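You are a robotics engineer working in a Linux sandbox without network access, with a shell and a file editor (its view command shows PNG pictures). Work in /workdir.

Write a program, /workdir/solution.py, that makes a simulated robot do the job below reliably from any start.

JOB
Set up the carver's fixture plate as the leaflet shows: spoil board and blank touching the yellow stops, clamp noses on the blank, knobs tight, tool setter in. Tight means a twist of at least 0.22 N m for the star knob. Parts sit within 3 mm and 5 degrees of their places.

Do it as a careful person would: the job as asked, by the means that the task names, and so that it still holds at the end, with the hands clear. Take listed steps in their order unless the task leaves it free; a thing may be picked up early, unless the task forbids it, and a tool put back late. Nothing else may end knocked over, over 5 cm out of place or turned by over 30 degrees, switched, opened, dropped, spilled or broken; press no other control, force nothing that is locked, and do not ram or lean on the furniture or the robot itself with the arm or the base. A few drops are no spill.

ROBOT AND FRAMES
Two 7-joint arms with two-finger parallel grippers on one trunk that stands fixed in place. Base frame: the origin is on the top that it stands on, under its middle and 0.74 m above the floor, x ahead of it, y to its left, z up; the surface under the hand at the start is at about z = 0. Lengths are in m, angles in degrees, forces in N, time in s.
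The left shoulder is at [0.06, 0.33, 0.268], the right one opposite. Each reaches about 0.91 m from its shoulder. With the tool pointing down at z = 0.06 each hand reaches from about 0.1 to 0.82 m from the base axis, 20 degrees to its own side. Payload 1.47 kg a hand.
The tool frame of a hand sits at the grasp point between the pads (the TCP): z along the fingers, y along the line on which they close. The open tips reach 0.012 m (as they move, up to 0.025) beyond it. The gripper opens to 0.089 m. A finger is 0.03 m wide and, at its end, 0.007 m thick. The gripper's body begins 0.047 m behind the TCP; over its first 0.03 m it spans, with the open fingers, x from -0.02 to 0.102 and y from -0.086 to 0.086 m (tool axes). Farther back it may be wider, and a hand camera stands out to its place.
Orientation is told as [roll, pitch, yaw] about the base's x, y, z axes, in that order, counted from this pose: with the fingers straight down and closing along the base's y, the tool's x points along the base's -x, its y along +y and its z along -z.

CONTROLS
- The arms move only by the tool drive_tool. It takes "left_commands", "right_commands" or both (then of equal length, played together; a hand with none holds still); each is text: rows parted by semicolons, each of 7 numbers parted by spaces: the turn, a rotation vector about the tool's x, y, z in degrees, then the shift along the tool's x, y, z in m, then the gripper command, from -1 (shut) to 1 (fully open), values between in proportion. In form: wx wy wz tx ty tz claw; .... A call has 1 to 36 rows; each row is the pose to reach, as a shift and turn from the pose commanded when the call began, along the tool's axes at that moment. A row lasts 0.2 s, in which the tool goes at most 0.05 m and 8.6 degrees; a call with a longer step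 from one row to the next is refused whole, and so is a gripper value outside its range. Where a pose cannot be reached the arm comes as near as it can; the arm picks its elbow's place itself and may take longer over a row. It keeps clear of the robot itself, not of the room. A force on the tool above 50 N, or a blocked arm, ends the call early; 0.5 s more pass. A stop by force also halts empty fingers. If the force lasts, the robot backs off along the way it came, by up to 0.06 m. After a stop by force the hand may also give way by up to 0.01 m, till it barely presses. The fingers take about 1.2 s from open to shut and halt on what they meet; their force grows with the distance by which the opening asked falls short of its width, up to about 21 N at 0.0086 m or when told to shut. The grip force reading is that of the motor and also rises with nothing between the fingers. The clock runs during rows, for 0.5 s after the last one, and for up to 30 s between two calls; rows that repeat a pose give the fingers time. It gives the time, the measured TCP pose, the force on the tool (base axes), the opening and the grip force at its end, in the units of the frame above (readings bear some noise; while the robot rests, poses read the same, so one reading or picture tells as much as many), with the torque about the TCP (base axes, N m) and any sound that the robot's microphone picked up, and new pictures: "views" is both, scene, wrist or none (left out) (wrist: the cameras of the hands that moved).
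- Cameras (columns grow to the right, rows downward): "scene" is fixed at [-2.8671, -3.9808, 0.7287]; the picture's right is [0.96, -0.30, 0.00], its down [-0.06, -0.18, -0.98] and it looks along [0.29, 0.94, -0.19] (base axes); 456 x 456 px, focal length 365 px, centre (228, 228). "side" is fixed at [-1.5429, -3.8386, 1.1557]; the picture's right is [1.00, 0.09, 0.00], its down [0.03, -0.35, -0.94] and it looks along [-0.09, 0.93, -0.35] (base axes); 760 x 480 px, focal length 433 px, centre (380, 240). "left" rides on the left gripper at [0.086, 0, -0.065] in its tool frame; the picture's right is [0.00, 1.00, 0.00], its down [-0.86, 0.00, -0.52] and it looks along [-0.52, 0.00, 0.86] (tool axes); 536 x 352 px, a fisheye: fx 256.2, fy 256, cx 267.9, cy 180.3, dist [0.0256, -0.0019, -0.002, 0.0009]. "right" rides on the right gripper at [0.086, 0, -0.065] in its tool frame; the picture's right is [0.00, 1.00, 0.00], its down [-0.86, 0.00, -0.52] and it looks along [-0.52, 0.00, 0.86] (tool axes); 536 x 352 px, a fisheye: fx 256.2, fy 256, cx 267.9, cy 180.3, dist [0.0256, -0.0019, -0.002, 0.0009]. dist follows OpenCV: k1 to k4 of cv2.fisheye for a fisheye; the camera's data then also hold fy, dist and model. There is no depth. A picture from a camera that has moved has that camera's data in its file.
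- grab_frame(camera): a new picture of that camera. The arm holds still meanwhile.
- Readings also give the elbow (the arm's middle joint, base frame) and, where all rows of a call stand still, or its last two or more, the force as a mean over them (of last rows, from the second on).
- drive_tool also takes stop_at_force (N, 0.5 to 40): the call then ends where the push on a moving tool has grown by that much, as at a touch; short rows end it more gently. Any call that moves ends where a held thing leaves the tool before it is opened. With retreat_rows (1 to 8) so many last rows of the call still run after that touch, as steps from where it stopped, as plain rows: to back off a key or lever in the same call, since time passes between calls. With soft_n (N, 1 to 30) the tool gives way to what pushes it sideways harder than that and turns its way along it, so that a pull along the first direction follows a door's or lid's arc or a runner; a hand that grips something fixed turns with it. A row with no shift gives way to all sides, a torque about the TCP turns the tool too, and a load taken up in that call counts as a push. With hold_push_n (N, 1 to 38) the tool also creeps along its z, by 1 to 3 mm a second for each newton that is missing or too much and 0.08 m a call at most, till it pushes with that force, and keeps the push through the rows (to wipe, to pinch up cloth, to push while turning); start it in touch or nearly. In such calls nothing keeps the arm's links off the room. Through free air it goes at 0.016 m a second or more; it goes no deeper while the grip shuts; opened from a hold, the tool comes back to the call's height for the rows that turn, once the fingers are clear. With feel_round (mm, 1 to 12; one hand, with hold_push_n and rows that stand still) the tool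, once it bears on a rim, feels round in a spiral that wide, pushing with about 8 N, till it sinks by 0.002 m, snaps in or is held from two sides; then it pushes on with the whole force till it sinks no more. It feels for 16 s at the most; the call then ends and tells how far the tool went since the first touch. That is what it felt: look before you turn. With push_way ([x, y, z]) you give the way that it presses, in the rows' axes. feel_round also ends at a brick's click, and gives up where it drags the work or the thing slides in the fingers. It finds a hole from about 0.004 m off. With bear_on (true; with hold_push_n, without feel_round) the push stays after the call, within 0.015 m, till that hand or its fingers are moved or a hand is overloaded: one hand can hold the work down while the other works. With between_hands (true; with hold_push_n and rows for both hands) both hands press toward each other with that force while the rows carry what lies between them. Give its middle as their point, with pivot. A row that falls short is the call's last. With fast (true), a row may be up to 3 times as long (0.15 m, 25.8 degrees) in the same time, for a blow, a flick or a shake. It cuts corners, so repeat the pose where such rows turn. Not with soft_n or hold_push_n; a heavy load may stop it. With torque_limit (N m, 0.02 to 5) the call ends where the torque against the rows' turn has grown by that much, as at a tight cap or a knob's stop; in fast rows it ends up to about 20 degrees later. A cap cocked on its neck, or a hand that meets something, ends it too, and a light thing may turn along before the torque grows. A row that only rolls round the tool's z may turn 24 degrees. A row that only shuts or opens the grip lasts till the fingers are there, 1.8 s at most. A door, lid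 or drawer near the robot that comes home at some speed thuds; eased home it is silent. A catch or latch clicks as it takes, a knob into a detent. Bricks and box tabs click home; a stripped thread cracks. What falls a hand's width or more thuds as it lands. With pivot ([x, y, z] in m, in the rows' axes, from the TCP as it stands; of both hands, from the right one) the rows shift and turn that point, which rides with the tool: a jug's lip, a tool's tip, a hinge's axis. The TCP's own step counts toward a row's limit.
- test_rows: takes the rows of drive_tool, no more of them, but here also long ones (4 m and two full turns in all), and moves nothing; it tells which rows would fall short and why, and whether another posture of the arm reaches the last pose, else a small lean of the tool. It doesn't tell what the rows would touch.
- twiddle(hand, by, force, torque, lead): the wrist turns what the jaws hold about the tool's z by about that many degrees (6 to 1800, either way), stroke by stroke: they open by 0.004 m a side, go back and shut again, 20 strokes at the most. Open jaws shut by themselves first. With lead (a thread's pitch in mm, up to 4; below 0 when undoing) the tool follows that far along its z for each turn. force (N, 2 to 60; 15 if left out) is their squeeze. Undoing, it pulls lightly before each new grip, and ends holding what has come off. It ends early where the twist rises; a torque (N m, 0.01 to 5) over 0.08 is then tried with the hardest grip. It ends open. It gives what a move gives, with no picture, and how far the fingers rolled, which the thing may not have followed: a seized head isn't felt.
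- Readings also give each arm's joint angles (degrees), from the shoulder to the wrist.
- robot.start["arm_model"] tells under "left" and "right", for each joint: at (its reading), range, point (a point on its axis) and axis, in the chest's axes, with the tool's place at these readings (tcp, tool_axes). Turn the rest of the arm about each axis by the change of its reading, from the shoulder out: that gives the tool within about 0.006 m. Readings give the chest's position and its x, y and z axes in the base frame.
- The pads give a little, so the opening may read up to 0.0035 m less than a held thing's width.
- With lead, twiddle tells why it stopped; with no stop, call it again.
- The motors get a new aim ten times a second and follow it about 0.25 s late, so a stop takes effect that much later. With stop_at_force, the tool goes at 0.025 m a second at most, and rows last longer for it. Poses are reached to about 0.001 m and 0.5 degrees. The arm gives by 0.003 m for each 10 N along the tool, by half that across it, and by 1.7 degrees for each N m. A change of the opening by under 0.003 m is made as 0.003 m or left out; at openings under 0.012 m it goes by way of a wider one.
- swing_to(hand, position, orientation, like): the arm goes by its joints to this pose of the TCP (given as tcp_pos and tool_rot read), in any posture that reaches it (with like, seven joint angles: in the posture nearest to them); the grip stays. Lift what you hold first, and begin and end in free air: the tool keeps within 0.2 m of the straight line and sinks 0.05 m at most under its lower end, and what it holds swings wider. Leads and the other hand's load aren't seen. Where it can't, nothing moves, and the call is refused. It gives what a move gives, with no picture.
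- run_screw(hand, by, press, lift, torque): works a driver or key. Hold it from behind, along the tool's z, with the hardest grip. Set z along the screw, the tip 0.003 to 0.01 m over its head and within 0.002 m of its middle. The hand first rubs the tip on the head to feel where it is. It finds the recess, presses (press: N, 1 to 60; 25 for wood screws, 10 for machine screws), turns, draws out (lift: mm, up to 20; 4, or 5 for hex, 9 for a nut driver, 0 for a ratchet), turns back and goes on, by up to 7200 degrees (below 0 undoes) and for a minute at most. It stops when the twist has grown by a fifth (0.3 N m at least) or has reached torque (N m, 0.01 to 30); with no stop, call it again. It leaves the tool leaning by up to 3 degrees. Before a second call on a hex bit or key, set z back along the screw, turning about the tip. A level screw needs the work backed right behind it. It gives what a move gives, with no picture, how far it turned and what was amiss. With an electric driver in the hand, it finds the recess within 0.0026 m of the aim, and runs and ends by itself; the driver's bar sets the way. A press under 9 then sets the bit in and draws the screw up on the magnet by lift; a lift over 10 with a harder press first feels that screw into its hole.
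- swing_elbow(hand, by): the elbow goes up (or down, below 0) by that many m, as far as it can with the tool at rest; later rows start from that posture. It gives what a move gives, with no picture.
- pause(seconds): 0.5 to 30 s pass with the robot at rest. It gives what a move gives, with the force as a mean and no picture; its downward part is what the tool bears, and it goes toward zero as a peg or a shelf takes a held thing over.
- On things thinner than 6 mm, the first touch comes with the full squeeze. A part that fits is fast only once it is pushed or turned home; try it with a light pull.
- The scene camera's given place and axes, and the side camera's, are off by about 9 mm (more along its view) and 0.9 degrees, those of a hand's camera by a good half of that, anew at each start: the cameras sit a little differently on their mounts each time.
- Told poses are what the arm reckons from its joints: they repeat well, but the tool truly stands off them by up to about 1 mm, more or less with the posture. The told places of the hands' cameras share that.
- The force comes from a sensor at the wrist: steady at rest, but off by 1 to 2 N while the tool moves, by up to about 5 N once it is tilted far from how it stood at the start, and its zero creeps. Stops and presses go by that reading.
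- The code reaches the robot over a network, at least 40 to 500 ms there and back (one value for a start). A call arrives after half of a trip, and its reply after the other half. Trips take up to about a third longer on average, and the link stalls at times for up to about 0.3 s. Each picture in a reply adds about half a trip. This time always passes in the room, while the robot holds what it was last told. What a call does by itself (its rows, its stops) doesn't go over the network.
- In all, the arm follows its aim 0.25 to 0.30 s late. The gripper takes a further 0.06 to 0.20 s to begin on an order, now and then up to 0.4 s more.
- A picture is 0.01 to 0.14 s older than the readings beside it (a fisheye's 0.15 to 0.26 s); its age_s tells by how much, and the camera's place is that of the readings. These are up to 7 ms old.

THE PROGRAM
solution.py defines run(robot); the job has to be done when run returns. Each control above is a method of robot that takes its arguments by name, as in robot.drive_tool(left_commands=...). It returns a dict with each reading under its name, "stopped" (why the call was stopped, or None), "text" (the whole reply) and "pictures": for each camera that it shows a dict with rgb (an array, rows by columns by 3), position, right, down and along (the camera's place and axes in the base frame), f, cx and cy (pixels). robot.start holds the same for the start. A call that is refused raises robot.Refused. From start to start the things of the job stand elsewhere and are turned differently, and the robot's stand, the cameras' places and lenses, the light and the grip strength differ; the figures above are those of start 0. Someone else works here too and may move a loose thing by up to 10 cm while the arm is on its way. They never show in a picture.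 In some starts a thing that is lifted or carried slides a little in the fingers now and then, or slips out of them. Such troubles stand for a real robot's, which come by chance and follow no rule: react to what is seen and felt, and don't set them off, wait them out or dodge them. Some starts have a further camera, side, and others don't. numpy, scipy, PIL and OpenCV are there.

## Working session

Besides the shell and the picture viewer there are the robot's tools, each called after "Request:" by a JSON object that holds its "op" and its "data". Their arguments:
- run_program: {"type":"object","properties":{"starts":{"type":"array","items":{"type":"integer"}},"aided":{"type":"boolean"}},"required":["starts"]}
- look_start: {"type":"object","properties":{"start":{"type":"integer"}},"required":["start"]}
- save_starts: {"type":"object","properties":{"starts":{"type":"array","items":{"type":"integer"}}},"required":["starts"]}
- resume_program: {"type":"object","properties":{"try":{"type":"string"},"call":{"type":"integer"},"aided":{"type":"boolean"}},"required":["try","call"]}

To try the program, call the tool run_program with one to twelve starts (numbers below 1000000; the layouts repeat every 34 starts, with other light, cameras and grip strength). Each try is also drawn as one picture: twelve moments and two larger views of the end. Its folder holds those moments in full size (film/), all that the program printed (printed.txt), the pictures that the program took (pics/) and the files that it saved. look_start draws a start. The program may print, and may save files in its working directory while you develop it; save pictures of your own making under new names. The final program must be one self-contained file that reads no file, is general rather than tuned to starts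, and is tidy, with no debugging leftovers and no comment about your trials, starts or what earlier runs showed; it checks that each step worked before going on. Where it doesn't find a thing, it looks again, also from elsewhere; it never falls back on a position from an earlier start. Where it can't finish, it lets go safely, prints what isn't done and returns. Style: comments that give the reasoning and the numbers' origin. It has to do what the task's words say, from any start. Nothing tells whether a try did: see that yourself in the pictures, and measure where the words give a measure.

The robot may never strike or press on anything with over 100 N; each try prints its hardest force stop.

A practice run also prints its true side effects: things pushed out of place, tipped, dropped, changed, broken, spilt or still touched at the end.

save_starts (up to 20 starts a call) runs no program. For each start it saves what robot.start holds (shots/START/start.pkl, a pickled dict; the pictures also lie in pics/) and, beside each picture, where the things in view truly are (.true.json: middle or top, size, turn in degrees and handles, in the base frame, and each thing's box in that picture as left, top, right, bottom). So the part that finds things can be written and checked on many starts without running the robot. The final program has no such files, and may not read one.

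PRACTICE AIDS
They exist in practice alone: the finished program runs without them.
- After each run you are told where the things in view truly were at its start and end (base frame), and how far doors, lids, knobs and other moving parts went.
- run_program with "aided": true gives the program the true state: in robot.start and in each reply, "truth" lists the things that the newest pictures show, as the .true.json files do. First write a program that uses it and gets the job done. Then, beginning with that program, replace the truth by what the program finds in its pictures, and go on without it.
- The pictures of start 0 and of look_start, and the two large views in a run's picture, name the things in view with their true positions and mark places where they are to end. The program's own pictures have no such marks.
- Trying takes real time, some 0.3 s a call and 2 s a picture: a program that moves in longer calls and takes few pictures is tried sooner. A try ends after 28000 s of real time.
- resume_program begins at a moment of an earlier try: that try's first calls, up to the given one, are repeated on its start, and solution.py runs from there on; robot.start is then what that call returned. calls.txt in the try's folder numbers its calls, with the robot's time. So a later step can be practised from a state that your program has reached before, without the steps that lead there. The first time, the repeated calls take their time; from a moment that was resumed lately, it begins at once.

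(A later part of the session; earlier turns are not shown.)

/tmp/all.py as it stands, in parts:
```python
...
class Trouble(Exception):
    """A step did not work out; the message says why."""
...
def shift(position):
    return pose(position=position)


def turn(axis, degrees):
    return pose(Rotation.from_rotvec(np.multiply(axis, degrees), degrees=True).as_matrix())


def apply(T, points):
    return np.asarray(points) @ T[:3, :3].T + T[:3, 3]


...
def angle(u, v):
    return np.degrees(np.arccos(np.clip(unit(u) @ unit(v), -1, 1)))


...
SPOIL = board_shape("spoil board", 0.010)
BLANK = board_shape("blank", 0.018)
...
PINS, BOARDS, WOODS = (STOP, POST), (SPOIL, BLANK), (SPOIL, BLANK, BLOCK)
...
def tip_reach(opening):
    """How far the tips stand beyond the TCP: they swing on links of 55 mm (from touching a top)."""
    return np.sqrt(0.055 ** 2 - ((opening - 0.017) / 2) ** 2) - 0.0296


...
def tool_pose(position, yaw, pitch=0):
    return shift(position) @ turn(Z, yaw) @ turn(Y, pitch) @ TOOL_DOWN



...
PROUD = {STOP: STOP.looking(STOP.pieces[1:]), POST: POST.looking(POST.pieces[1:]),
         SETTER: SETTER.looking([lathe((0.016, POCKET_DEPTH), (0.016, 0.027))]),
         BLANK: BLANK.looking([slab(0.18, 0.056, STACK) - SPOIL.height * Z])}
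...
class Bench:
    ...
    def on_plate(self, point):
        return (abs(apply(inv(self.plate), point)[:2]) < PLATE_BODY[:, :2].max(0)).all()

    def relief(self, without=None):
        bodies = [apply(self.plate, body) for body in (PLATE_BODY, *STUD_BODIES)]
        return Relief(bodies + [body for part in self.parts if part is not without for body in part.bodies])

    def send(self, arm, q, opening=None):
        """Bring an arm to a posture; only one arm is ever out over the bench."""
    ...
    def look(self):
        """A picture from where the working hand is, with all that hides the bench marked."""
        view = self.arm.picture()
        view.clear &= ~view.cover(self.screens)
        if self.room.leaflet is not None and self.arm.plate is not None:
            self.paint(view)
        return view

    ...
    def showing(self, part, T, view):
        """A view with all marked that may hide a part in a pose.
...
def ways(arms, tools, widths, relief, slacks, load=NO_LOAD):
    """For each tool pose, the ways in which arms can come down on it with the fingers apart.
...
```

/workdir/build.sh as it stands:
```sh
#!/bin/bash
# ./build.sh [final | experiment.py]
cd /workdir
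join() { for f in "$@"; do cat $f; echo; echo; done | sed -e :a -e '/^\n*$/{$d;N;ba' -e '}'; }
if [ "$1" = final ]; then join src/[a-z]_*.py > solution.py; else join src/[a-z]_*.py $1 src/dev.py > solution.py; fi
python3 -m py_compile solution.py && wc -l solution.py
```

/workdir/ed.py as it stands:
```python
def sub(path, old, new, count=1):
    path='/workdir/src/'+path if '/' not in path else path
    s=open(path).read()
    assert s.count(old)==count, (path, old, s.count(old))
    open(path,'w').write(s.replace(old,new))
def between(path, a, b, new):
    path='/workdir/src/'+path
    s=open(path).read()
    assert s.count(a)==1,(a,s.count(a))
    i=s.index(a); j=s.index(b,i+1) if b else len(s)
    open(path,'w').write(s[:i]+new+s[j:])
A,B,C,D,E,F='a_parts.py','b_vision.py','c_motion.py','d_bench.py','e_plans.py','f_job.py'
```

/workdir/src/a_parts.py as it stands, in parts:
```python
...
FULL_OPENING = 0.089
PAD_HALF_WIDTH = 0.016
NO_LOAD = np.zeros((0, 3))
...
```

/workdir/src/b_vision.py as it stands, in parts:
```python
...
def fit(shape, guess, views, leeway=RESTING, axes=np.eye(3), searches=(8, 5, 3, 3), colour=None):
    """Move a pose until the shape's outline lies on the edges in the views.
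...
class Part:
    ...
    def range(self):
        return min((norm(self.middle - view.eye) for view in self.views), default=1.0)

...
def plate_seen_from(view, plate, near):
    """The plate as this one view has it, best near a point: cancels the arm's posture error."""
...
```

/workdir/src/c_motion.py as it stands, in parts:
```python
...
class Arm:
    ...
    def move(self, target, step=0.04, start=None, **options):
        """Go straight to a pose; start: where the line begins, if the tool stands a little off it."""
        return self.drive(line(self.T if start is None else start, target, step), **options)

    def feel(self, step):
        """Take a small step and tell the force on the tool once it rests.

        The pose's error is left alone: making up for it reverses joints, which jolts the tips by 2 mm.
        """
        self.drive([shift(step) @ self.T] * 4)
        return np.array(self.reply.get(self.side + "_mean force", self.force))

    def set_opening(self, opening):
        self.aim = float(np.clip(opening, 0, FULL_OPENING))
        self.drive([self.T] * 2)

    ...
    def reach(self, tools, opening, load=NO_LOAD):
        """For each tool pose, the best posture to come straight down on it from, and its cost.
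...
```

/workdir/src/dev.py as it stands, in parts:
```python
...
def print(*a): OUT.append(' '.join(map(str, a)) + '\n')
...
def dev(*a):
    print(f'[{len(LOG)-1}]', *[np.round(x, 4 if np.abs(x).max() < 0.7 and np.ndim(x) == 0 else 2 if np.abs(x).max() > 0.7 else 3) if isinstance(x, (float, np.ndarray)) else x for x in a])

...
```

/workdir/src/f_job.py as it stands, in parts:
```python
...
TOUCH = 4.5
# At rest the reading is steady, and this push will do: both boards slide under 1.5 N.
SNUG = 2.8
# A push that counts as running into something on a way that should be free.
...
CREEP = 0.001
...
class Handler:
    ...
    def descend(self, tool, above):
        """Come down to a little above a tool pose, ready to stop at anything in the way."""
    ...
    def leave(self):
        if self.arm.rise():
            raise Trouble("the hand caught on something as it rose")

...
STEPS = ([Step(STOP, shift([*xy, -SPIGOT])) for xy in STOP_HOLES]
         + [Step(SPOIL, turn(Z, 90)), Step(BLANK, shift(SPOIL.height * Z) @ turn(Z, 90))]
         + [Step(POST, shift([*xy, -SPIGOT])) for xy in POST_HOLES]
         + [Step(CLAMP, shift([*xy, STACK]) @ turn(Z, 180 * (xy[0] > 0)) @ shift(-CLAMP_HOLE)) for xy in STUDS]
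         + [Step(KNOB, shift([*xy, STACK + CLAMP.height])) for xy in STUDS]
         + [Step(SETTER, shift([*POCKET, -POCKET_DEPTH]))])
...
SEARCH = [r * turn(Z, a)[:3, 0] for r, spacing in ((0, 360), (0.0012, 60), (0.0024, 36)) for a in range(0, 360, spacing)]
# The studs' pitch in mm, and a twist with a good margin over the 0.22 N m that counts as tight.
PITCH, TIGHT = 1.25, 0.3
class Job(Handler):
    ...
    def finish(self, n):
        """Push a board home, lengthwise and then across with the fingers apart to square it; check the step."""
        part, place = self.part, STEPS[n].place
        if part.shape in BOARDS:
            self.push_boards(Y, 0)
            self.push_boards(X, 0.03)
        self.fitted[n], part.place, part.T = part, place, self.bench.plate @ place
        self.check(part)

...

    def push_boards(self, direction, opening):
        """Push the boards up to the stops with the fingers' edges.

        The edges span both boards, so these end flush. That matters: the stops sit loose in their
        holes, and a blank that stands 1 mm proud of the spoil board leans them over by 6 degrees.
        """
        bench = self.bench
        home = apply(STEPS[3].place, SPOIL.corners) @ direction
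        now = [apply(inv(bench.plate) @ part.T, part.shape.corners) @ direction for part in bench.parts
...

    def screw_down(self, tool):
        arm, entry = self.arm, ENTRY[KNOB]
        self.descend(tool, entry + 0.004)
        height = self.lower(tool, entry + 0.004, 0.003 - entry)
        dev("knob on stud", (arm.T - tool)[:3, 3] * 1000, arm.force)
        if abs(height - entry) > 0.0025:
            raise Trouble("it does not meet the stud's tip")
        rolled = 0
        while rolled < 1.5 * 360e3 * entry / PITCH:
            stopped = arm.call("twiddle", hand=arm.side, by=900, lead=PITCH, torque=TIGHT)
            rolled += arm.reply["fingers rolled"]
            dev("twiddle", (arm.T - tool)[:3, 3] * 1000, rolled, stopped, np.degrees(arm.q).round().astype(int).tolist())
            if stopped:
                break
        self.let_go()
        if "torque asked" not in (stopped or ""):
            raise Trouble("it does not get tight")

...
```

```bash
cd /workdir && python3 fin.py '021*'; python3 t52.py 021_start10; python3 t52.py 021_start11 2;
```

```text
021_start10  y0 y2 y1 boa(1.0,-2.0,0) bla(1.0,-2.0,0)
021_start11  y0 y2 y1 boa(1.1,0.9,0) bla(1.1,0.9,0)
021_start12  y0 y1 y1 boa(0.6,0.8,0) bla(0.6,0.8,0)
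021_start15  y0 y1 y1 boa(0.8,0.3,0) bla(0.8,0.3,0)
plate [ 0.333 -0.102  0.018] -0.32
--
171 r [  -0.5 -113.7   29.5] [0.0, 0.0, 90.0] [-0.1, 0.4, -0.3] board(-2,-2,0.0) y0(0,0,0) y1(0,1,0) y2(0,0,0) 
172 r [  -0.5 -113.7   29.5] [0.0, 0.0, 90.0] [-0.2, 0.45, -0.29] board(-2,-2,0.0) y0(0,0,0) y1(0,1,0) y2(0,0,0) 
173 r [  -0.3 -106.3   29.2] [0.0, 0.1, 90.1] [-0.2, 0.3, -0.3] board(-2,-1,0.0) y0(0,0,0) y1(0,1,0) y2(0,0,0) 
174 r [  -0.8 -105.5   29.2] [0.0, 0.1, 90.0] [-0.29, 0.18, -0.28] board(-3,0,0.0) y0(0,0,0) y1(0,1,0) y2(0,0,0) 
175 r [  -0.8 -105.5   29.2] [0.0, 0.0, 90.0] [-0.33, 0.27, -0.29] board(-3,0,0.0) y0(0,0,0) y1(0,1,0) y2(0,0,0) 
176 r [  -0.8 -105.5   29.2] [0.0, 0.0, 90.0] [-0.31, 0.25, -0.3] board(-3,0,0.0) y0(0,0,0) y1(0,1,0) y2(0,0,0) 
177 r [  -0.8 -105.5   29.2] [0.0, 0.0, 90.0] [-0.32, 0.23, -0.31] board(-3,0,0.0) y0(0,0,0) y1(0,1,0) y2(0,0,0) 
178 r [  -0.5 -104.1   29.3] [0.0, 0.0, 90.0] [-0.26, 0.12, -0.21] board(-3,1,0.0) y0(0,1,0) y1(0,1,0) y2(0,0,0) 
179 r [  -0.5 -104.1   29.3] [0.0, 0.0, 90.0] [-0.22, 0.28, -0.3] board(-3,1,0.0) y0(0,1,0) y1(0,1,0) y2(0,0,0) 
180 r [  -0.5 -104.1   29.3] [0.0, 0.0, 90.0] [-0.18, 0.27, -0.31] board(-3,1,0.0) y0(0,1,0) y1(0,1,0) y2(0,0,0) 
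181 r [  -0.5 -104.1   29.3] [0.0, 0.0, 90.0] [-0.17, 0.28, -0.33] board(-3,1,0.0) y0(0,1,0) y1(0,1,0) y2(0,0,0) 
182 r [  -0.5 -104.1   29.3] [0.0, 0.0, 90.0] [-0.17, 0.27, -0.3] board(-3,1,0.0) y0(0,1,0) y1(0,1,0) y2(0,0,0) 
183 r [  -0.5 -103.6   29.2] [0.1, 0.1, 90.0] [-0.12, -1.89, 0.02] board(-3,1,0.0) y0(0,1,1) y1(0,1,0) y2(0,0,0) 
184 r [  -0.3 -103.6   29.2] [0.0, 0.1, 90.0] [-0.25, -2.27, -0.1] board(-3,1,0.0) y0(0,1,1) y1(0,1,0) y2(0,0,0) 
185 r [  -0.3 -103.6   29.2] [0.0, 0.1, 90.0] [-0.21, -2.31, -0.17] board(-3,1,0.0) y0(0,1,1) y1(0,1,0) y2(0,0,0) 
186 r [  -0.6 -103.4   29.2] [0.1, 0.2, 90.0] [-0.43, -4.38, 0.67] board(-3,1,0.0) y0(0,1,1) y1(0,1,0) y2(0,0,0) 
187 r [  -0.5 -108.    29.5] [0.0, 0.0, 90.0] [-0.3, 0.5, -0.1] board(-3,1,0.0) y0(0,1,2) y1(0,1,0) y2(0,0,0) 
--
192 r [-52.7   0.4  30.6] [-0.1, 0.2, 179.7] [-0.1, 0.1, -0.3] board(-3,1,0.0) y0(0,1,2) y1(0,1,0) y2(0,0,0) 
193 r [-52.7   0.3  30.7] [-0.1, 0.2, 179.7] [-0.02, 0.25, -0.22] board(-3,1,0.0) y0(0,1,2) y1(0,1,0) y2(0,0,0) 
194 r [-44.    1.1  30.8] [-0.1, 0.2, 179.7] [-0.1, 0.1, -0.4] board(-1,-1,0.0) y0(0,1,0) y1(0,1,0) y2(0,0,0) 
195 r [-44.2   1.   30.7] [-0.1, 0.2, 179.7] [-0.11, 0.1, -0.39] board(-1,-1,0.0) y0(0,1,0) y1(0,1,0) y2(0,0,0) 
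196 r [-43.4   0.2  30.6] [-0.1, 0.2, 179.7] [-0.18, 0.12, -0.25] board(0,-1,0.0) y0(0,1,0) y1(0,1,0) y2(0,0,0) 
197 r [-43.4   0.2  30.6] [-0.1, 0.2, 179.7] [-0.12, 0.1, -0.31] board(0,-1,0.0) y0(0,1,0) y1(0,1,0) y2(0,0,0) 
198 r [-42.6   0.7  30.6] [-0.1, 0.2, 179.7] [-0.32, -0.07, -0.26] board(0,-1,0.0) y0(0,1,0) y1(0,1,0) y2(0,0,0) 
199 r [-42.6   0.7  30.6] [-0.1, 0.2, 179.7] [-0.25, -0.07, -0.3] board(0,-1,0.0) y0(0,1,0) y1(0,1,0) y2(0,0,0) 
200 r [-42.6   0.7  30.6] [-0.1, 0.2, 179.7] [-0.23, -0.08, -0.35] board(0,-1,0.0) y0(0,1,0) y1(0,1,0) y2(0,0,0) 
201 r [-42.6   0.7  30.6] [-0.1, 0.2, 179.7] [-0.2, -0.08, -0.38] board(0,-1,0.0) y0(0,1,0) y1(0,1,0) y2(0,0,0) 
202 r [-42.1   0.3  30.5] [-0.1, 0.1, 179.8] [-2.54, 0.37, 0.33] board(1,-1,0.0) y0(0,1,0) y1(1,1,1) y2(1,0,0) 
203 r [-42.    0.3  30.5] [-0.1, 0.1, 179.8] [-2.6, 0.3, 0.34] board(1,-1,0.0) y0(0,1,0) y1(1,1,1) y2(1,0,0) 
204 r [-42.    0.3  30.5] [-0.1, 0.1, 179.8] [-2.65, 0.29, 0.3] board(1,-1,0.0) y0(0,1,0) y1(1,1,1) y2(1,0,1) 
205 r [-42.    0.3  30.5] [-0.1, 0.1, 179.8] [-2.66, 0.27, 0.28] board(1,-1,0.0) y0(0,1,0) y1(1,1,1) y2(1,0,1) 
206 r [-41.9   0.   30.5] [-0.1, 0.1, 179.8] [-3.85, 0.5, 0.74] board(1,-1,0.0) y0(0,1,0) y1(1,0,1) y2(1,0,1) 
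207 r [-46.1   1.1  30.6] [-0.1, 0.3, 179.7] [0.1, 0.1, -0.4] board(1,-1,0.0) y0(0,1,0) y1(1,0,1) y2(1,0,1) 
--
232 r [-1.000e-01 -1.153e+02  2.950e+01] [0.0, -0.1, -90.3] [0.3, 0.1, -0.2] blank(-3,-2,0.0) board(1,-1,0.0) y0(0,1,0) y1(1,0,1) y2(1,0,1) 
233 r [-1.000e-01 -1.153e+02  2.970e+01] [0.1, 0.0, -90.3] [0.33, 0.13, -0.19] blank(-3,-2,0.0) board(1,-1,0.0) y0(0,1,0) y1(1,0,1) y2(1,0,1) 
234 r [   0.3 -105.5   29.5] [0.1, -0.1, -90.3] [0.0, -0.5, 0.1] blank(-4,0,-1.0) board(-1,0,-1.0) y0(0,1,0) y1(0,0,0) y2(1,0,0) 
235 r [   0.4 -105.5   29.5] [0.1, 0.0, -90.3] [0.23, -0.23, -0.15] blank(-4,0,-1.0) board(-1,0,-1.0) y0(0,1,0) y1(0,0,0) y2(1,0,0) 
236 r [   0.4 -105.6   29.5] [0.1, 0.0, -90.3] [0.23, -0.17, -0.15] blank(-4,0,-1.0) board(-1,0,-1.0) y0(0,1,0) y1(0,0,0) y2(1,0,0) 
237 r [-1.000e-01 -1.046e+02  2.930e+01] [0.1, -0.1, -90.3] [0.39, -0.51, -0.14] blank(-4,0,-1.0) board(-1,0,0.0) y0(0,1,0) y1(0,0,0) y2(1,0,0) 
238 r [-1.000e-01 -1.046e+02  2.930e+01] [0.1, -0.1, -90.3] [0.28, -0.4, -0.12] blank(-4,0,-1.0) board(-1,0,0.0) y0(0,1,0) y1(0,0,0) y2(1,0,0) 
239 r [-1.000e-01 -1.046e+02  2.930e+01] [0.1, -0.1, -90.3] [0.24, -0.39, -0.12] blank(-4,0,-1.0) board(-1,0,0.0) y0(0,1,0) y1(0,0,0) y2(1,0,0) 
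240 r [-1.000e-01 -1.046e+02  2.930e+01] [0.1, -0.1, -90.3] [0.22, -0.37, -0.15] blank(-4,0,-1.0) board(-1,0,0.0) y0(0,1,0) y1(0,0,0) y2(1,0,0) 
241 r [   0.  -103.6   29.3] [0.1, -0.1, -90.3] [0.27, -2.71, 0.18] blank(-3,1,0.0) board(0,1,0.0) y0(0,1,4) y1(0,0,0) y2(1,0,0) 
242 r [   0.2 -109.4   29.5] [0.1, 0.0, -90.3] [0.3, 0.3, -0.6] blank(-3,1,0.0) board(0,1,0.0) y0(0,1,4) y1(0,0,0) y2(1,0,0) 
--
247 r [-52.9  -0.5  30. ] [0.0, -0.1, 179.7] [0.4, 0.2, -0.5] blank(-3,1,0.0) board(0,1,0.0) y0(0,1,4) y1(0,0,0) y2(1,0,0) 
248 r [-52.9  -0.5  30.2] [0.0, -0.1, 179.7] [0.31, 0.21, -0.48] blank(-3,1,0.0) board(0,1,0.0) y0(0,1,4) y1(0,0,0) y2(1,0,0) 
249 r [-44.3  -0.6  30.5] [0.0, -0.1, 179.7] [-0.5, 0.2, -0.1] blank(-1,1,0.0) board(0,1,0.0) y0(0,1,4) y1(0,0,0) y2(1,0,0) 
250 r [-44.4  -0.6  30.4] [0.0, -0.1, 179.7] [0.14, 0.11, -0.42] blank(-1,1,0.0) board(0,1,0.0) y0(0,1,4) y1(0,0,0) y2(1,0,0) 
251 r [-43.6  -0.2  30.3] [0.0, -0.1, 179.7] [-0.45, 0.06, -0.2] blank(-1,1,0.0) board(0,1,0.0) y0(0,1,5) y1(0,0,0) y2(1,0,0) 
252 r [-43.6  -0.2  30.3] [0.0, -0.1, 179.7] [-0.33, 0.08, -0.33] blank(-1,1,0.0) board(0,1,0.0) y0(0,1,5) y1(0,0,0) y2(1,0,0) 
253 r [-43.6  -0.2  30.3] [0.0, -0.1, 179.7] [-0.16, 0.1, -0.35] blank(-1,1,0.0) board(0,1,0.0) y0(0,1,5) y1(0,0,0) y2(1,0,0) 
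254 r [-43.5  -0.2  30.3] [0.0, -0.1, 179.7] [-0.08, 0.12, -0.35] blank(-1,1,0.0) board(0,1,0.0) y0(0,1,5) y1(0,0,0) y2(1,0,0) 
255 r [-42.7  -0.7  30.1] [0.0, -0.1, 179.7] [-0.32, 0.2, -0.32] blank(1,-2,0.0) board(1,-2,0.0) y0(0,0,0) y1(1,0,2) y2(0,0,0) 
256 r [-42.7  -0.7  30.1] [0.0, -0.1, 179.7] [-0.03, 0.28, -0.41] blank(1,-2,0.0) board(1,-2,0.0) y0(0,0,0) y1(1,0,2) y2(0,0,0) 
257 r [-42.1  -0.2  30. ] [0.0, -0.1, 179.7] [-0.68, 0.11, -0.2] blank(1,-2,0.0) board(1,-2,0.0) y0(0,0,0) y1(1,0,2) y2(1,0,0) 
258 r [-42.1  -0.1  30. ] [0.0, -0.1, 179.7] [-1.1, -0.14, -0.37] blank(1,-2,0.0) board(1,-2,0.0) y0(0,0,0) y1(1,0,2) y2(1,0,0) 
259 r [-42.1  -0.1  30. ] [0.0, -0.1, 179.7] [-1.14, -0.17, -0.43] blank(1,-2,0.0) board(1,-2,0.0) y0(0,0,0) y1(1,0,2) y2(1,0,0) 
260 r [-41.8  -0.3  30. ] [0.0, -0.2, 179.8] [-3.26, 0.49, 0.44] blank(1,-2,0.0) board(1,-2,0.0) y0(0,0,0) y1(1,0,2) y2(1,0,1) 
261 r [-46.8  -0.1  30.2] [0.0, 0.0, 179.7] [0.2, 0.1, -0.4] blank(1,-2,0.0) board(1,-2,0.0) y0(0,0,0) y1(1,0,2) y2(1,0,1) 
plate [0.2829 0.1481 0.018 ] -0.34
--
185 l [  -0.8 -115.1   29.3] [0.1, 0.0, 89.7] [0.3, -0.3, -0.1] blank(-2,-2,0.0) board(-1,-1,-1.0) y0(0,0,0) y2(0,0,0) 
186 l [  -0.8 -115.1   29.4] [0.1, 0.0, 89.7] [0.21, -0.32, 0.05] blank(-2,-2,0.0) board(-1,-1,-1.0) y0(0,0,0) y2(0,0,0) 
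187 l [  -0.8 -106.2   29.1] [0.1, 0.0, 89.7] [0.5, -0.7, 0.2] blank(-2,-1,0.0) board(-1,-1,-1.0) y0(0,0,0) y2(0,0,0) 
188 l [  -0.9 -106.1   29.1] [0.1, 0.0, 89.7] [0.31, -0.66, 0.26] blank(-2,-1,0.0) board(-1,-1,-1.0) y0(0,0,0) y2(0,0,0) 
189 l [  -0.9 -106.1   29.1] [0.1, 0.0, 89.7] [0.3, -0.52, 0.18] blank(-2,-1,0.0) board(-1,-1,-1.0) y0(0,0,0) y2(0,0,0) 
190 l [  -0.9 -106.1   29.1] [0.1, 0.0, 89.7] [0.28, -0.45, 0.15] blank(-2,-1,0.0) board(-1,-1,-1.0) y0(0,0,0) y2(0,0,0) 
191 l [  -0.3 -105.2   29.3] [0.1, 0.0, 89.7] [0.29, -0.57, 0.12] blank(-2,0,0.0) board(-1,0,-1.0) y0(0,0,0) y2(0,0,0) 
192 l [  -0.3 -105.2   29.4] [0.1, 0.0, 89.7] [0.28, -0.44, 0.09] blank(-2,0,0.0) board(-1,0,-1.0) y0(0,0,0) y2(0,0,0) 
193 l [  -0.7 -104.5   29.5] [0.1, 0.0, 89.7] [0.35, -0.8, 0.17] blank(-2,0,0.0) board(-1,0,-1.0) y0(0,0,0) y2(0,0,0) 
194 l [  -0.7 -104.5   29.6] [0.1, 0.0, 89.7] [0.29, -0.49, 0.09] blank(-2,0,0.0) board(-1,0,-1.0) y0(0,0,0) y2(0,0,0) 
195 l [  -0.8 -104.2   29.6] [0.1, 0.0, 89.7] [0.28, -0.89, 0.21] blank(-2,1,0.0) board(-1,1,-1.0) y0(0,1,0) y2(0,0,0) 
196 l [  -0.8 -104.2   29.6] [0.1, 0.0, 89.7] [0.22, -0.44, 0.09] blank(-2,1,0.0) board(-1,1,-1.0) y0(0,1,0) y2(0,0,0) 
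197 l [  -1.  -104.    29.7] [0.1, 0.1, 89.7] [0.43, -2.41, 0.0] blank(-2,1,0.0) board(-1,1,-1.0) y0(0,1,1) y2(0,0,0) 
198 l [  -1.  -104.    29.7] [0.1, 0.1, 89.7] [0.4, -2.92, 0.12] blank(-2,1,0.0) board(-1,1,-1.0) y0(0,1,1) y2(0,0,0) 
199 l [  -0.4 -103.8   29.8] [0.1, 0.2, 89.7] [0.18, -4.06, 0.1] blank(-2,1,0.0) board(-1,1,0.0) y0(0,1,1) y2(0,0,0) 
200 l [  -1.3 -107.9   29.1] [-0.4, -0.1, 89.7] [0.2, -0.3, -0.2] blank(-2,1,0.0) board(-1,1,0.0) y0(0,1,1) y2(0,0,0) 
--
205 l [-52.1   0.5  29.9] [-0.1, -0.1, 179.5] [0.1, -0.2, 0.2] blank(-2,1,0.0) board(-1,1,0.0) y0(0,1,1) y2(0,0,0) 
206 l [-52.1   0.5  30. ] [0.0, -0.1, 179.5] [0.07, -0.19, 0.12] blank(-2,1,0.0) board(-1,1,0.0) y0(0,1,1) y2(0,0,0) 
207 l [-43.9   0.4  29.9] [0.0, -0.1, 179.6] [-0.6, -0.3, -0.1] blank(-1,1,0.0) board(-1,1,0.0) y0(0,1,1) y2(0,0,0) 
208 l [-43.9   0.4  29.9] [0.0, -0.1, 179.6] [-0.13, -0.33, -0.07] blank(-1,1,0.0) board(-1,1,0.0) y0(0,1,1) y2(0,0,0) 
209 l [-43.9   0.4  29.9] [0.0, -0.1, 179.5] [-0.01, -0.34, -0.03] blank(-1,1,0.0) board(-1,1,0.0) y0(0,1,1) y2(0,0,0) 
210 l [-43.2   0.7  29.7] [0.0, -0.1, 179.6] [-0.67, -0.34, 0.27] blank(0,1,0.0) board(0,1,0.0) y0(0,1,1) y2(0,0,0) 
211 l [-43.2   0.7  29.7] [0.0, -0.1, 179.6] [-0.39, -0.29, 0.06] blank(0,1,0.0) board(0,1,0.0) y0(0,1,1) y2(0,0,0) 
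212 l [-43.2   0.7  29.7] [0.0, -0.1, 179.6] [-0.36, -0.27, 0.03] blank(0,1,0.0) board(0,1,0.0) y0(0,1,1) y2(0,0,0) 
213 l [-42.2   0.2  29.8] [0.0, -0.1, 179.6] [-0.92, -0.21, 0.21] blank(1,1,0.0) board(1,1,0.0) y0(0,1,0) y2(1,0,0) 
214 l [-42.2   0.2  29.8] [0.0, -0.1, 179.6] [-0.28, -0.24, 0.04] blank(1,1,0.0) board(1,1,0.0) y0(0,1,0) y2(1,0,0) 
215 l [-42.    0.6  29.8] [-0.1, -0.2, 179.6] [-2.5, -1.05, 0.6] blank(1,1,0.0) board(1,1,0.0) y0(0,1,0) y2(1,0,1) 
216 l [-42.    0.6  29.8] [-0.1, -0.2, 179.6] [-2.5, -1.02, 0.56] blank(1,1,0.0) board(1,1,0.0) y0(0,1,0) y2(1,0,1) 
217 l [-41.9   0.6  29.8] [-0.1, -0.2, 179.6] [-2.49, -1.01, 0.6] blank(1,1,0.0) board(1,1,0.0) y0(0,1,0) y2(1,0,1) 
218 l [-41.9   0.6  29.8] [-0.1, -0.2, 179.6] [-2.43, -0.99, 0.59] blank(1,1,0.0) board(1,1,0.0) y0(0,1,1) y2(1,0,1) 
219 l [-41.8   0.4  29.6] [-0.1, -0.2, 179.7] [-3.59, -0.21, 1.36] blank(1,1,0.0) board(1,1,0.0) y0(0,1,0) y2(1,0,1) 
220 l [-46.4   1.1  29.4] [0.0, 0.0, 179.5] [0.2, -0.2, -0.1] blank(1,1,0.0) board(1,1,0.0) y0(0,1,0) y2(1,0,1) 
```

```bash
cd /workdir && python3 - <<'EOF'
from ed import *
between(F,'''    def push_boards(self, direction, opening):''','''    def screw_down''','''    def push_boards(self, direction, opening, firmly=False):
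        """Push the boards up to the stops with the fingers' edges; firmly: until the stops push back.

        The stops sit loose in their holes, and a blank that stands 1 mm proud of the spoil board
        leans them over by 6 degrees. So the edges span both boards, with the tips a little ahead.
        """
        bench = self.bench
        home = apply(STEPS[3].place, SPOIL.corners) @ direction
        now = [apply(inv(bench.plate) @ part.T, part.shape.corners) @ direction for part in bench.parts
               if part.shape in BOARDS and bench.on_plate(part.middle)]
        gap = home.min() - np.min([home, *now]) + 0.006
        edge = bench.plate @ shift((home.min() + PLAY / 2 - gap) * direction + 0.006 * Z) @ turn(np.cross(direction, Z), 3)
        spot = tip_reach(opening) * Z - FINGER_WIDTH / 2 * direction
        tools = [edge @ tool_pose(spot, angle(X, direction) + flip) for flip in (0, 180)]
        options = itertools.chain(*ways(bench.arms, tools, [opening] * 2, bench.relief(), [0]))
        way = min(options, key=lambda way: way.cost + (way.arm is not self.arm), default=None)
        if way is None:
            raise Trouble("there is no room to push it up to the stops")
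        arm, along = way.arm, bench.plate[:3, :3] @ direction
        bench.send(arm, way.posture, way.opening)
        self.descend(way.tool, 0)
        idle = arm.feel(0 * along)

        def short():
            return gap + (way.tool - arm.T)[:3, 3] @ along

        met = arm.move(shift(short() * along) @ arm.T, CREEP, stop_at_force=TOUCH)
        # A stop by force comes late, at some 10 N, so the rest is felt in small steps.
        for _ in range(15):
            if not met and (firmly or short() > PLAY / 2):
                met = (idle - arm.feel(0.3 * CREEP * along)) @ along > SNUG
        home = short() < 2 * PLAY and (met or not firmly)
        dev("push", direction, short() * 1000, gap * 1000, met)
        arm.move(shift(-0.006 * along) @ arm.T)
        self.leave()
        if not home:
            raise Trouble("it does not meet the stops")

''')
sub(F,'''            self.push_boards(X, 0.03)''','''            self.push_boards(X, 0.03, firmly=part.shape is BLANK)''')
sub(F,'''SNUG = 2.8''','''SNUG = 2''')
sub(F,'''# The studs' pitch''','''# How far the boards can go beyond their place before the stops bear on their holes' walls.
PLAY = 0.0008
# The studs' pitch''')
sub(A,'''PAD_HALF_WIDTH = 0.016''','''FINGER_WIDTH = 0.03
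PAD_HALF_WIDTH = FINGER_WIDTH / 2 + 0.001''')
EOF
cat > x_push.py <<'EOF'
STEPS[5:] = []
_work = Job.work
def _state(job):
    P = job.bench.plate[:2, 3]; P = np.array([.333 if P[0] > .31 else .283, round(P[1] * 20) / 20 - .002]); s = {}
    for t in job.arm.reply.get('truth', []):
        d = (np.array(t['centre'][:2]) - P) * 1000
        if 'stop' in t['name']:
            for k, xy in enumerate([(0, 98.2), (36.2, 50), (36.2, -50)]):
                if np.hypot(*(d - xy)) < 6: s[f'y{k}'] = t['tilt']
        if ('board' in t['name'] or 'blank' in t['name']) and np.hypot(*d) < 15: s[t['name'][-5:]] = (*d.round().astype(int).tolist(), int(abs(t['yaw']) - 90))
    return ' '.join(f'{k}={v}'.replace(' ', '') for k, v in sorted(s.items()))
def _jiggle(job, z, move, yaw):
    bench = job.bench; arm = job.arm
    tools = [bench.plate @ tool_pose((0, -0.022, z + tip_reach(0.056)), a) for a in (90, -90)]
    q, c = arm.reach(tools, 0.066); k = c.argmin()
    bench.send(arm, q[k], 0.066); job.descend(tools[k], 0); arm.set_opening(0)
    start = arm.T
    arm.move(shift(move + 0.002 * Z) @ start @ turn(Z, yaw), 0.002); arm.move(shift(-0.0015 * Z) @ arm.T)
    arm.set_opening(0.064); job.leave()
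def _more(job):
    _work(job)
    dice = np.random.default_rng(1)
    def report(tag):
        bench = job.bench; part = job.fitted[4]
        view = bench.look(); plate = plate_seen_from(view, bench.plate, part.middle)
        T0 = plate @ STEPS[4].place
        T, misfit = fit(PROUD[BLANK], T0, [bench.showing(part, T0, view)], searches=(10, 6, 3, 3))
        dev('STATE', tag, job.arm.side, _state(job), 'seen', (inv(plate) @ T)[:2, 3] * 1000, misfit)
    report('first')
    for k in range(6):
        try:
            _jiggle(job, 0.004, np.array([-0.0025, -0.0025, 0]), dice.normal(0, 0.4))
            if k % 2: _jiggle(job, 0.016, np.r_[dice.normal(0, 0.0008, 2) - (0.0025, 0), 0], dice.normal(0, 0.4))
            report('laid')
            job.push_boards(Y, 0); job.push_boards(X, 0.03, k < 3)
            job.arm.set_opening(0.04)
            report('firm' if k < 3 else 'soft')
        except Trouble as t: print(t)
Job.work = _more
EOF
./build.sh x_push.py; grep -n "def plate_seen_from" -A22 src/b_vision.py
```

```text
2267 solution.py
463:def plate_seen_from(view, plate, near):
464-    """The plate as this one view has it, best near a point: cancels the arm's posture error."""
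465-    rows, gaps = [], []
466-    for xy, radius, shape in CIRCLES:
467-        uv = sight_circle(view, plate, xy, radius, shape)
468-        if uv is not None:
469-            spot = apply(plate, [*xy, 0])
470-            error = 0.2 + 4 * norm((spot - near)[:2])
471-            rows.append((view.project(spot + 1e-4 * np.eye(3)) - view.project(spot)).T / 1e-4 / error)
472-            gaps.append((uv - view.project(spot)) / error)
473-    if len(rows) < 2:
474-        return plate
475-    rows, gaps = np.vstack(rows), np.concatenate(gaps)
476-    # The arm is told to within about 1 mm, and most of that is already in its own calibration.
477-    move = least_squares(lambda d: np.r_[rows @ d - gaps, d / (0.001, 0.001, 0.0005)], np.zeros(3),
478-                         x_scale=0.001, loss="soft_l1").x
479-    return shift(move) @ plate
480-
481-
482-def bench_share(views, points):
483-    """For points on the bench's level: how often they have its colour, and how often they are seen."""
484-    hits, seen = 0, 0
485-    for view in views:
```

Request:
{"op": "run_program", "data": {"starts": [10,11,13,15], "aided": true}}

```text
start 10: the program ran to its end; ended at 943 s after 492 calls; force stops 0; side effects: none; picture: runs/022_start10/film.png
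truly, at the start (base frame, m): yellow stop middle [0.584, 0.189, 0.018], turned -169.0 degrees; red heel post middle [0.545, 0.129, 0.021], turned -126.0 degrees; blue strap clamp middle [0.334, -0.345, 0.005], turned -70.0 degrees; yellow stop middle [0.086, -0.024, 0.018], turned 5.0 degrees; red heel post middle [0.47, -0.07, 0.021], turned 36.0 degrees; blue strap clamp middle [0.143, -0.104, 0.005], turned -120.0 degrees; yellow stop middle [0.536, 0.324, 0.018], turned -65.0 degrees; red heel post middle [0.143, 0.016, 0.021], turned -116.0 degrees; blue strap clamp middle [0.574, -0.417, 0.005], turned 65.0 degrees; spoil board middle [0.163, 0.19, 0.005], turned 80.0 degrees; thick carving blank middle [0.291, 0.187, 0.009], turned -87.0 degrees; green tool setter middle [0.175, -0.312, 0.016], turned 22.0 degrees; star knob middle [0.485, -0.433, 0.012], turned 88.0 degrees; star knob middle [0.231, -0.416, 0.012], turned -26.0 degrees; star knob middle [0.33, -0.482, 0.012], turned 145.0 degrees; leaflet middle [0.623, -0.14, 0.133], turned -88.0 degrees
truly, at the end (base frame, m): yellow stop middle [0.333, -0.003, 0.023], turned 144.0 degrees; red heel post middle [0.545, 0.129, 0.021], turned -126.0 degrees; blue strap clamp middle [0.334, -0.345, 0.005], turned -70.0 degrees; yellow stop middle [0.37, -0.052, 0.023], turned -83.0 degrees; red heel post middle [0.47, -0.07, 0.021], turned 36.0 degrees; blue strap clamp middle [0.143, -0.104, 0.005], turned -120.0 degrees; yellow stop middle [0.369, -0.151, 0.023], turned 11.0 degrees; red heel post middle [0.143, 0.016, 0.021], turned -116.0 degrees; blue strap clamp middle [0.574, -0.417, 0.005], turned 65.0 degrees; spoil board middle [0.334, -0.101, 0.023], turned -90.0 degrees; thick carving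 blank middle [0.333, -0.102, 0.037], turned -90.0 degrees; green tool setter middle [0.175, -0.312, 0.016], turned 22.0 degrees; star knob middle [0.485, -0.433, 0.012], turned 88.0 degrees; star knob middle [0.231, -0.416, 0.012], turned -26.0 degrees; star knob middle [0.33, -0.482, 0.012], turned 145.0 degrees
[48] !!! heard thud
yellow stop: the left arm was stopped on its way: stopped (left hand): the held thing left the tool; the commanded pose is now the measured one.
yellow stop: there is no room to set it down as it is held.
The fixture is set up.
calls 493 cpu 38

start 11: the program ran to its end; ended at 744 s after 397 calls; force stops 0; side effects: none; picture: runs/022_start11/film.png
truly, at the start (base frame, m): yellow stop middle [0.097, 0.196, 0.018], turned 4.0 degrees; red heel post middle [0.49, 0.448, 0.021], turned -110.0 degrees; blue strap clamp middle [0.426, -0.042, 0.005], turned 180.0 degrees; yellow stop middle [0.475, 0.366, 0.018], turned -75.0 degrees; red heel post middle [0.396, 0.554, 0.021], turned 140.0 degrees; blue strap clamp middle [0.383, -0.258, 0.005], turned -26.0 degrees; yellow stop middle [0.111, 0.24, 0.018], turned -83.0 degrees; red heel post middle [0.444, 0.12, 0.021], turned 23.0 degrees; blue strap clamp middle [0.127, -0.06, 0.005], turned -73.0 degrees; spoil board middle [0.072, 0.476, 0.005], turned -18.0 degrees; thick carving blank middle [0.308, 0.435, 0.009], turned -93.0 degrees; green tool setter middle [0.315, -0.238, 0.016], turned 168.0 degrees; star knob middle [0.175, -0.186, 0.012], turned 24.0 degrees; star knob middle [0.252, -0.076, 0.012], turned -27.0 degrees; star knob middle [0.429, -0.142, 0.012], turned 48.0 degrees; drilled post block middle [0.403, 0.423, 0.01], turned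 -90.0 degrees
truly, at the end (base frame, m): yellow stop middle [0.32, 0.098, 0.023], turned 43.0 degrees; red heel post middle [0.49, 0.448, 0.021], turned -110.0 degrees; blue strap clamp middle [0.426, -0.042, 0.005], turned 180.0 degrees; yellow stop middle [0.283, 0.247, 0.023], turned -165.0 degrees; red heel post middle [0.396, 0.554, 0.021], turned 140.0 degrees; blue strap clamp middle [0.383, -0.258, 0.005], turned -26.0 degrees; yellow stop middle [0.32, 0.198, 0.023], turned -9.0 degrees; red heel post middle [0.444, 0.12, 0.021], turned 23.0 degrees; blue strap clamp middle [0.127, -0.06, 0.005], turned -73.0 degrees; spoil board middle [0.283, 0.148, 0.023], turned 90.0 degrees; thick carving blank middle [0.283, 0.148, 0.037], turned 90.0 degrees; green tool setter middle [0.315, -0.238, 0.016], turned 168.0 degrees; star knob middle [0.175, -0.186, 0.012], turned 24.0 degrees; star knob middle [0.252, -0.076, 0.012], turned -27.0 degrees; star knob middle [0.429, -0.142, 0.012], turned 48.0 degrees
The fixture is set up.
calls 398 cpu 18

start 13: the program ran to its end; ended at 891 s after 452 calls; force stops 0; side effects: none; picture: runs/022_start13/film.png
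truly, at the start (base frame, m): yellow stop middle [0.479, -0.017, 0.018], turned -153.0 degrees; red heel post middle [0.518, 0.209, 0.021], turned 13.0 degrees; blue strap clamp middle [0.166, -0.091, 0.005], turned 157.0 degrees; yellow stop middle [0.154, 0.096, 0.018], turned -10.0 degrees; red heel post middle [0.272, 0.214, 0.021], turned -159.0 degrees; blue strap clamp middle [0.162, -0.248, 0.005], turned -144.0 degrees; yellow stop middle [0.224, 0.082, 0.018], turned 43.0 degrees; red heel post middle [0.501, 0.311, 0.021], turned -29.0 degrees; blue strap clamp middle [0.32, -0.386, 0.005], turned -36.0 degrees; spoil board middle [0.115, 0.179, 0.005], turned 0.0 degrees; thick carving blank middle [0.349, 0.219, 0.009], turned -91.0 degrees; green tool setter middle [0.312, -0.472, 0.016], turned -73.0 degrees; star knob middle [0.415, -0.58, 0.012], turned 175.0 degrees; star knob middle [0.233, -0.514, 0.012], turned 151.0 degrees; star knob middle [0.509, -0.46, 0.012], turned -130.0 degrees; leaflet middle [0.609, -0.157, 0.133], turned -91.0 degrees
truly, at the end (base frame, m): yellow stop middle [0.333, -0.003, 0.023], turned -123.0 degrees; red heel post middle [0.518, 0.209, 0.021], turned 13.0 degrees; blue strap clamp middle [0.166, -0.091, 0.005], turned 157.0 degrees; yellow stop middle [0.37, -0.152, 0.023], turned 12.0 degrees; red heel post middle [0.272, 0.214, 0.021], turned -159.0 degrees; blue strap clamp middle [0.162, -0.248, 0.005], turned -144.0 degrees; yellow stop middle [0.37, -0.052, 0.023], turned -22.0 degrees; red heel post middle [0.501, 0.311, 0.021], turned -29.0 degrees; blue strap clamp middle [0.32, -0.386, 0.005], turned -36.0 degrees; spoil board middle [0.334, -0.102, 0.023], turned 90.0 degrees; thick carving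 blank middle [0.334, -0.102, 0.037], turned -90.0 degrees; green tool setter middle [0.312, -0.472, 0.016], turned -73.0 degrees; star knob middle [0.415, -0.58, 0.012], turned 175.0 degrees; star knob middle [0.233, -0.514, 0.012], turned 151.0 degrees; star knob middle [0.509, -0.46, 0.012], turned -130.0 degrees
[114] REFUSED swing_to it found no way there; nothing moved
[115] !!! heard thud
yellow stop: the right arm was stopped on its way: stopped in row 8 (right hand): the held thing left the tool; the commanded pose is now the measured one.
[135] REFUSED swing_to it found no way there; nothing moved
yellow stop: no hand can get at it.
The fixture is set up.
calls 453 cpu 38

start 15: the program ran to its end; ended at 703 s after 398 calls; force stops 0; side effects: none; picture: runs/022_start15/film.png
truly, at the start (base frame, m): yellow stop middle [0.489, 0.345, 0.018], turned -159.0 degrees; red heel post middle [0.184, 0.293, 0.021], turned -64.0 degrees; blue strap clamp middle [0.101, 0.078, 0.005], turned -134.0 degrees; yellow stop middle [0.466, 0.598, 0.018], turned -122.0 degrees; red heel post middle [0.476, 0.191, 0.021], turned 7.0 degrees; blue strap clamp middle [0.42, -0.233, 0.005], turned -68.0 degrees; yellow stop middle [0.142, 0.231, 0.018], turned -133.0 degrees; red heel post middle [0.572, 0.425, 0.021], turned 35.0 degrees; blue strap clamp middle [0.206, -0.138, 0.005], turned -67.0 degrees; spoil board middle [0.153, 0.529, 0.005], turned 129.0 degrees; thick carving blank middle [0.322, 0.521, 0.009], turned -87.0 degrees; green tool setter middle [0.339, -0.24, 0.016], turned 62.0 degrees; star knob middle [0.285, -0.032, 0.012], turned -23.0 degrees; star knob middle [0.392, -0.308, 0.012], turned -158.0 degrees; star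 knob middle [0.351, -0.118, 0.012], turned -52.0 degrees; leaflet middle [0.62, 0.103, 0.133], turned -93.0 degrees
truly, at the end (base frame, m): yellow stop middle [0.37, 0.148, 0.023], turned 169.0 degrees; red heel post middle [0.184, 0.293, 0.021], turned -64.0 degrees; blue strap clamp middle [0.101, 0.078, 0.005], turned -134.0 degrees; yellow stop middle [0.333, 0.297, 0.023], turned 168.0 degrees; red heel post middle [0.476, 0.191, 0.021], turned 7.0 degrees; blue strap clamp middle [0.42, -0.233, 0.005], turned -68.0 degrees; yellow stop middle [0.37, 0.248, 0.023], turned -123.0 degrees; red heel post middle [0.572, 0.425, 0.021], turned 35.0 degrees; blue strap clamp middle [0.206, -0.138, 0.005], turned -67.0 degrees; spoil board middle [0.333, 0.198, 0.023], turned 90.0 degrees; thick carving blank middle [0.333, 0.198, 0.037], turned 90.0 degrees; green tool setter middle [0.339, -0.24, 0.016], turned 62.0 degrees; star knob middle [0.285, -0.032, 0.012], turned -23.0 degrees; star knob middle [0.392, -0.308, 0.012], turned -158.0 degrees; star knob middle [0.351, -0.118, 0.012], turned -52.0 degrees
The fixture is set up.
calls 399 cpu 17
```

```bash
cd /workdir && for s in 10 11 13 15; do echo == $s; grep -E "STATE|push|meet" runs/022_start$s/dev.txt | grep -v "STATE laid" | sed -E 's/\[[0-9]+\] //; s/push \[0. 1. 0.\]/Y/; s/push \[1. 0. 0.\]/X/' | awk '/^[XY]/{printf "%s %.1f %s | ",$1,$2,($4=="True"?"met":""); next}{print}'; done
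```

```text
== 10
Y -0.1  | X 0.2  | Y -0.7  | X -0.5 met | STATE first right blank=(1,1,0) board=(1,1,0) y0=0 y1=1 y2=1 seen [0.495 0.485] 0.1816
Y -0.6  | X -0.3 met | STATE firm right blank=(1,0,0) board=(1,1,0) y0=0 y1=1 y2=0 seen [0.614 0.24 ] 0.1169
Y -0.1  | X -0.6 met | STATE firm right blank=(1,0,0) board=(1,1,0) y0=0 y1=5 y2=2 seen [1.47 0.25] 0.0725
Y -0.3  | X -0.4 met | STATE firm right blank=(1,0,0) board=(1,1,0) y0=0 y1=1 y2=1 seen [0.94 0.26] 0.2224
Y -0.1  | X -0.0  | STATE soft right blank=(1,0,1) board=(1,0,0) y0=0 y1=3 y2=0 seen [0.76 0.26] 0.1119
Y -0.5  | X 1.0  | STATE soft right blank=(0,1,0) board=(0,1,0) y0=0 y1=0 y2=0 seen [0.29 0.75] 0.0885
Y -0.2  | X -0.1  | STATE soft right blank=(0,0,0) board=(1,1,0) y0=0 y1=0 y2=0 seen [0.288 0.1  ] 0.1444
== 11
Y 0.2  | X 0.0  | Y -0.0  | X -0.9 met | STATE first left blank=(1,0,0) board=(1,0,0) y0=0 y1=1 y2=0 seen [0.55  0.213] 0.0993
Y -0.1  | X -0.8 met | STATE firm left blank=(1,0,0) board=(1,0,0) y0=0 y1=1 y2=0 seen [0.572 0.218] 0.1019
Y 0.3  | X -0.8 met | STATE firm left blank=(1,0,0) board=(1,0,0) y0=0 y1=1 y2=1 seen [0.623 0.063] 0.1175
Y -0.1  | X -0.8 met | STATE firm left blank=(1,0,0) board=(1,0,0) y0=0 y1=1 y2=0 seen [0.643 0.029] 0.1055
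Y 0.1  | X -0.6  | STATE soft left blank=(1,0,0) board=(1,0,0) y0=0 y1=0 y2=0 seen [ 0.623 -0.172] 0.0953
Y -0.1  | X 0.0  | STATE soft left blank=(0,0,-1) board=(0,0,0) y0=0 y1=0 y2=0 seen [ 0.026 -0.425] 0.1069
Y -0.1  | X 0.0  | STATE soft left blank=(0,0,0) board=(0,0,0) y0=0 y1=0 y2=0 seen [-0.136  0.143] 0.1022
== 13
Y -0.6  | X 0.0  | Y 0.0  | X 0.4 met | STATE first right blank=(1,0,-1) board=(1,1,0) y0=0 y1=1 y2=1 seen [ 0.388 -0.116] 0.1538
Y -0.3  | X 0.1 met | STATE firm right blank=(1,0,-1) board=(1,1,0) y0=0 y1=0 y2=1 seen [0.619 0.064] 0.1066
Y -0.3  | X 0.2 met | STATE firm right blank=(1,0,0) board=(1,1,0) y0=0 y1=0 y2=1 seen [0.635 0.306] 0.1186
Y -0.3  | X 0.1 met | STATE firm right blank=(1,1,0) board=(1,1,0) y0=0 y1=0 y2=1 seen [0.627 0.578] 0.074
Y -0.5  | X 0.3  | STATE soft right blank=(1,0,0) board=(1,0,0) y0=0 y1=1 y2=4 seen [0.688 0.094] 0.1461
Y -0.1  | X 0.5 met | STATE soft right blank=(1,0,0) board=(1,0,0) y0=0 y1=0 y2=1 seen [ 0.621 -0.165] 0.0923
Y -0.1  | X 0.2  | STATE soft right blank=(1,0,0) board=(1,0,0) y0=0 y1=0 y2=1 seen [ 0.75 -0.21] 0.1169
== 15
Y -0.5  | X 0.2  | Y 0.1  | X -0.6 met | STATE first left blank=(1,0,0) board=(1,1,0) y0=0 y1=1 y2=0 seen [ 0.662 -0.001] 0.0918
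Y -0.2  | X -0.6 met | STATE firm left blank=(1,0,0) board=(1,0,0) y0=0 y1=1 y2=1 seen [0.675 0.112] 0.2127
Y -0.7  | X -0.7 met | STATE firm left blank=(2,1,0) board=(1,1,0) y0=0 y1=5 y2=3 seen [1.18 0.79] 0.1858
Y 0.2  | X -0.7 met | STATE firm left blank=(1,0,0) board=(1,0,0) y0=0 y1=1 y2=1 seen [0.96 0.17] 0.2389
Y 0.1  | X -0.0  | STATE soft left blank=(0,0,-1) board=(0,0,-1) y0=0 y1=1 y2=0 seen [ 0.317 -0.268] 0.1739
Y -0.1  | X -0.0  | STATE soft left blank=(0,0,-1) board=(0,1,-1) y0=0 y1=0 y2=0 seen [0.212 0.387] 0.1623
Y 0.3  | X 0.1  | STATE soft left blank=(0,0,0) board=(0,0,0) y0=0 y1=0 y2=0 seen [-0.304  0.189] 0.2573
```

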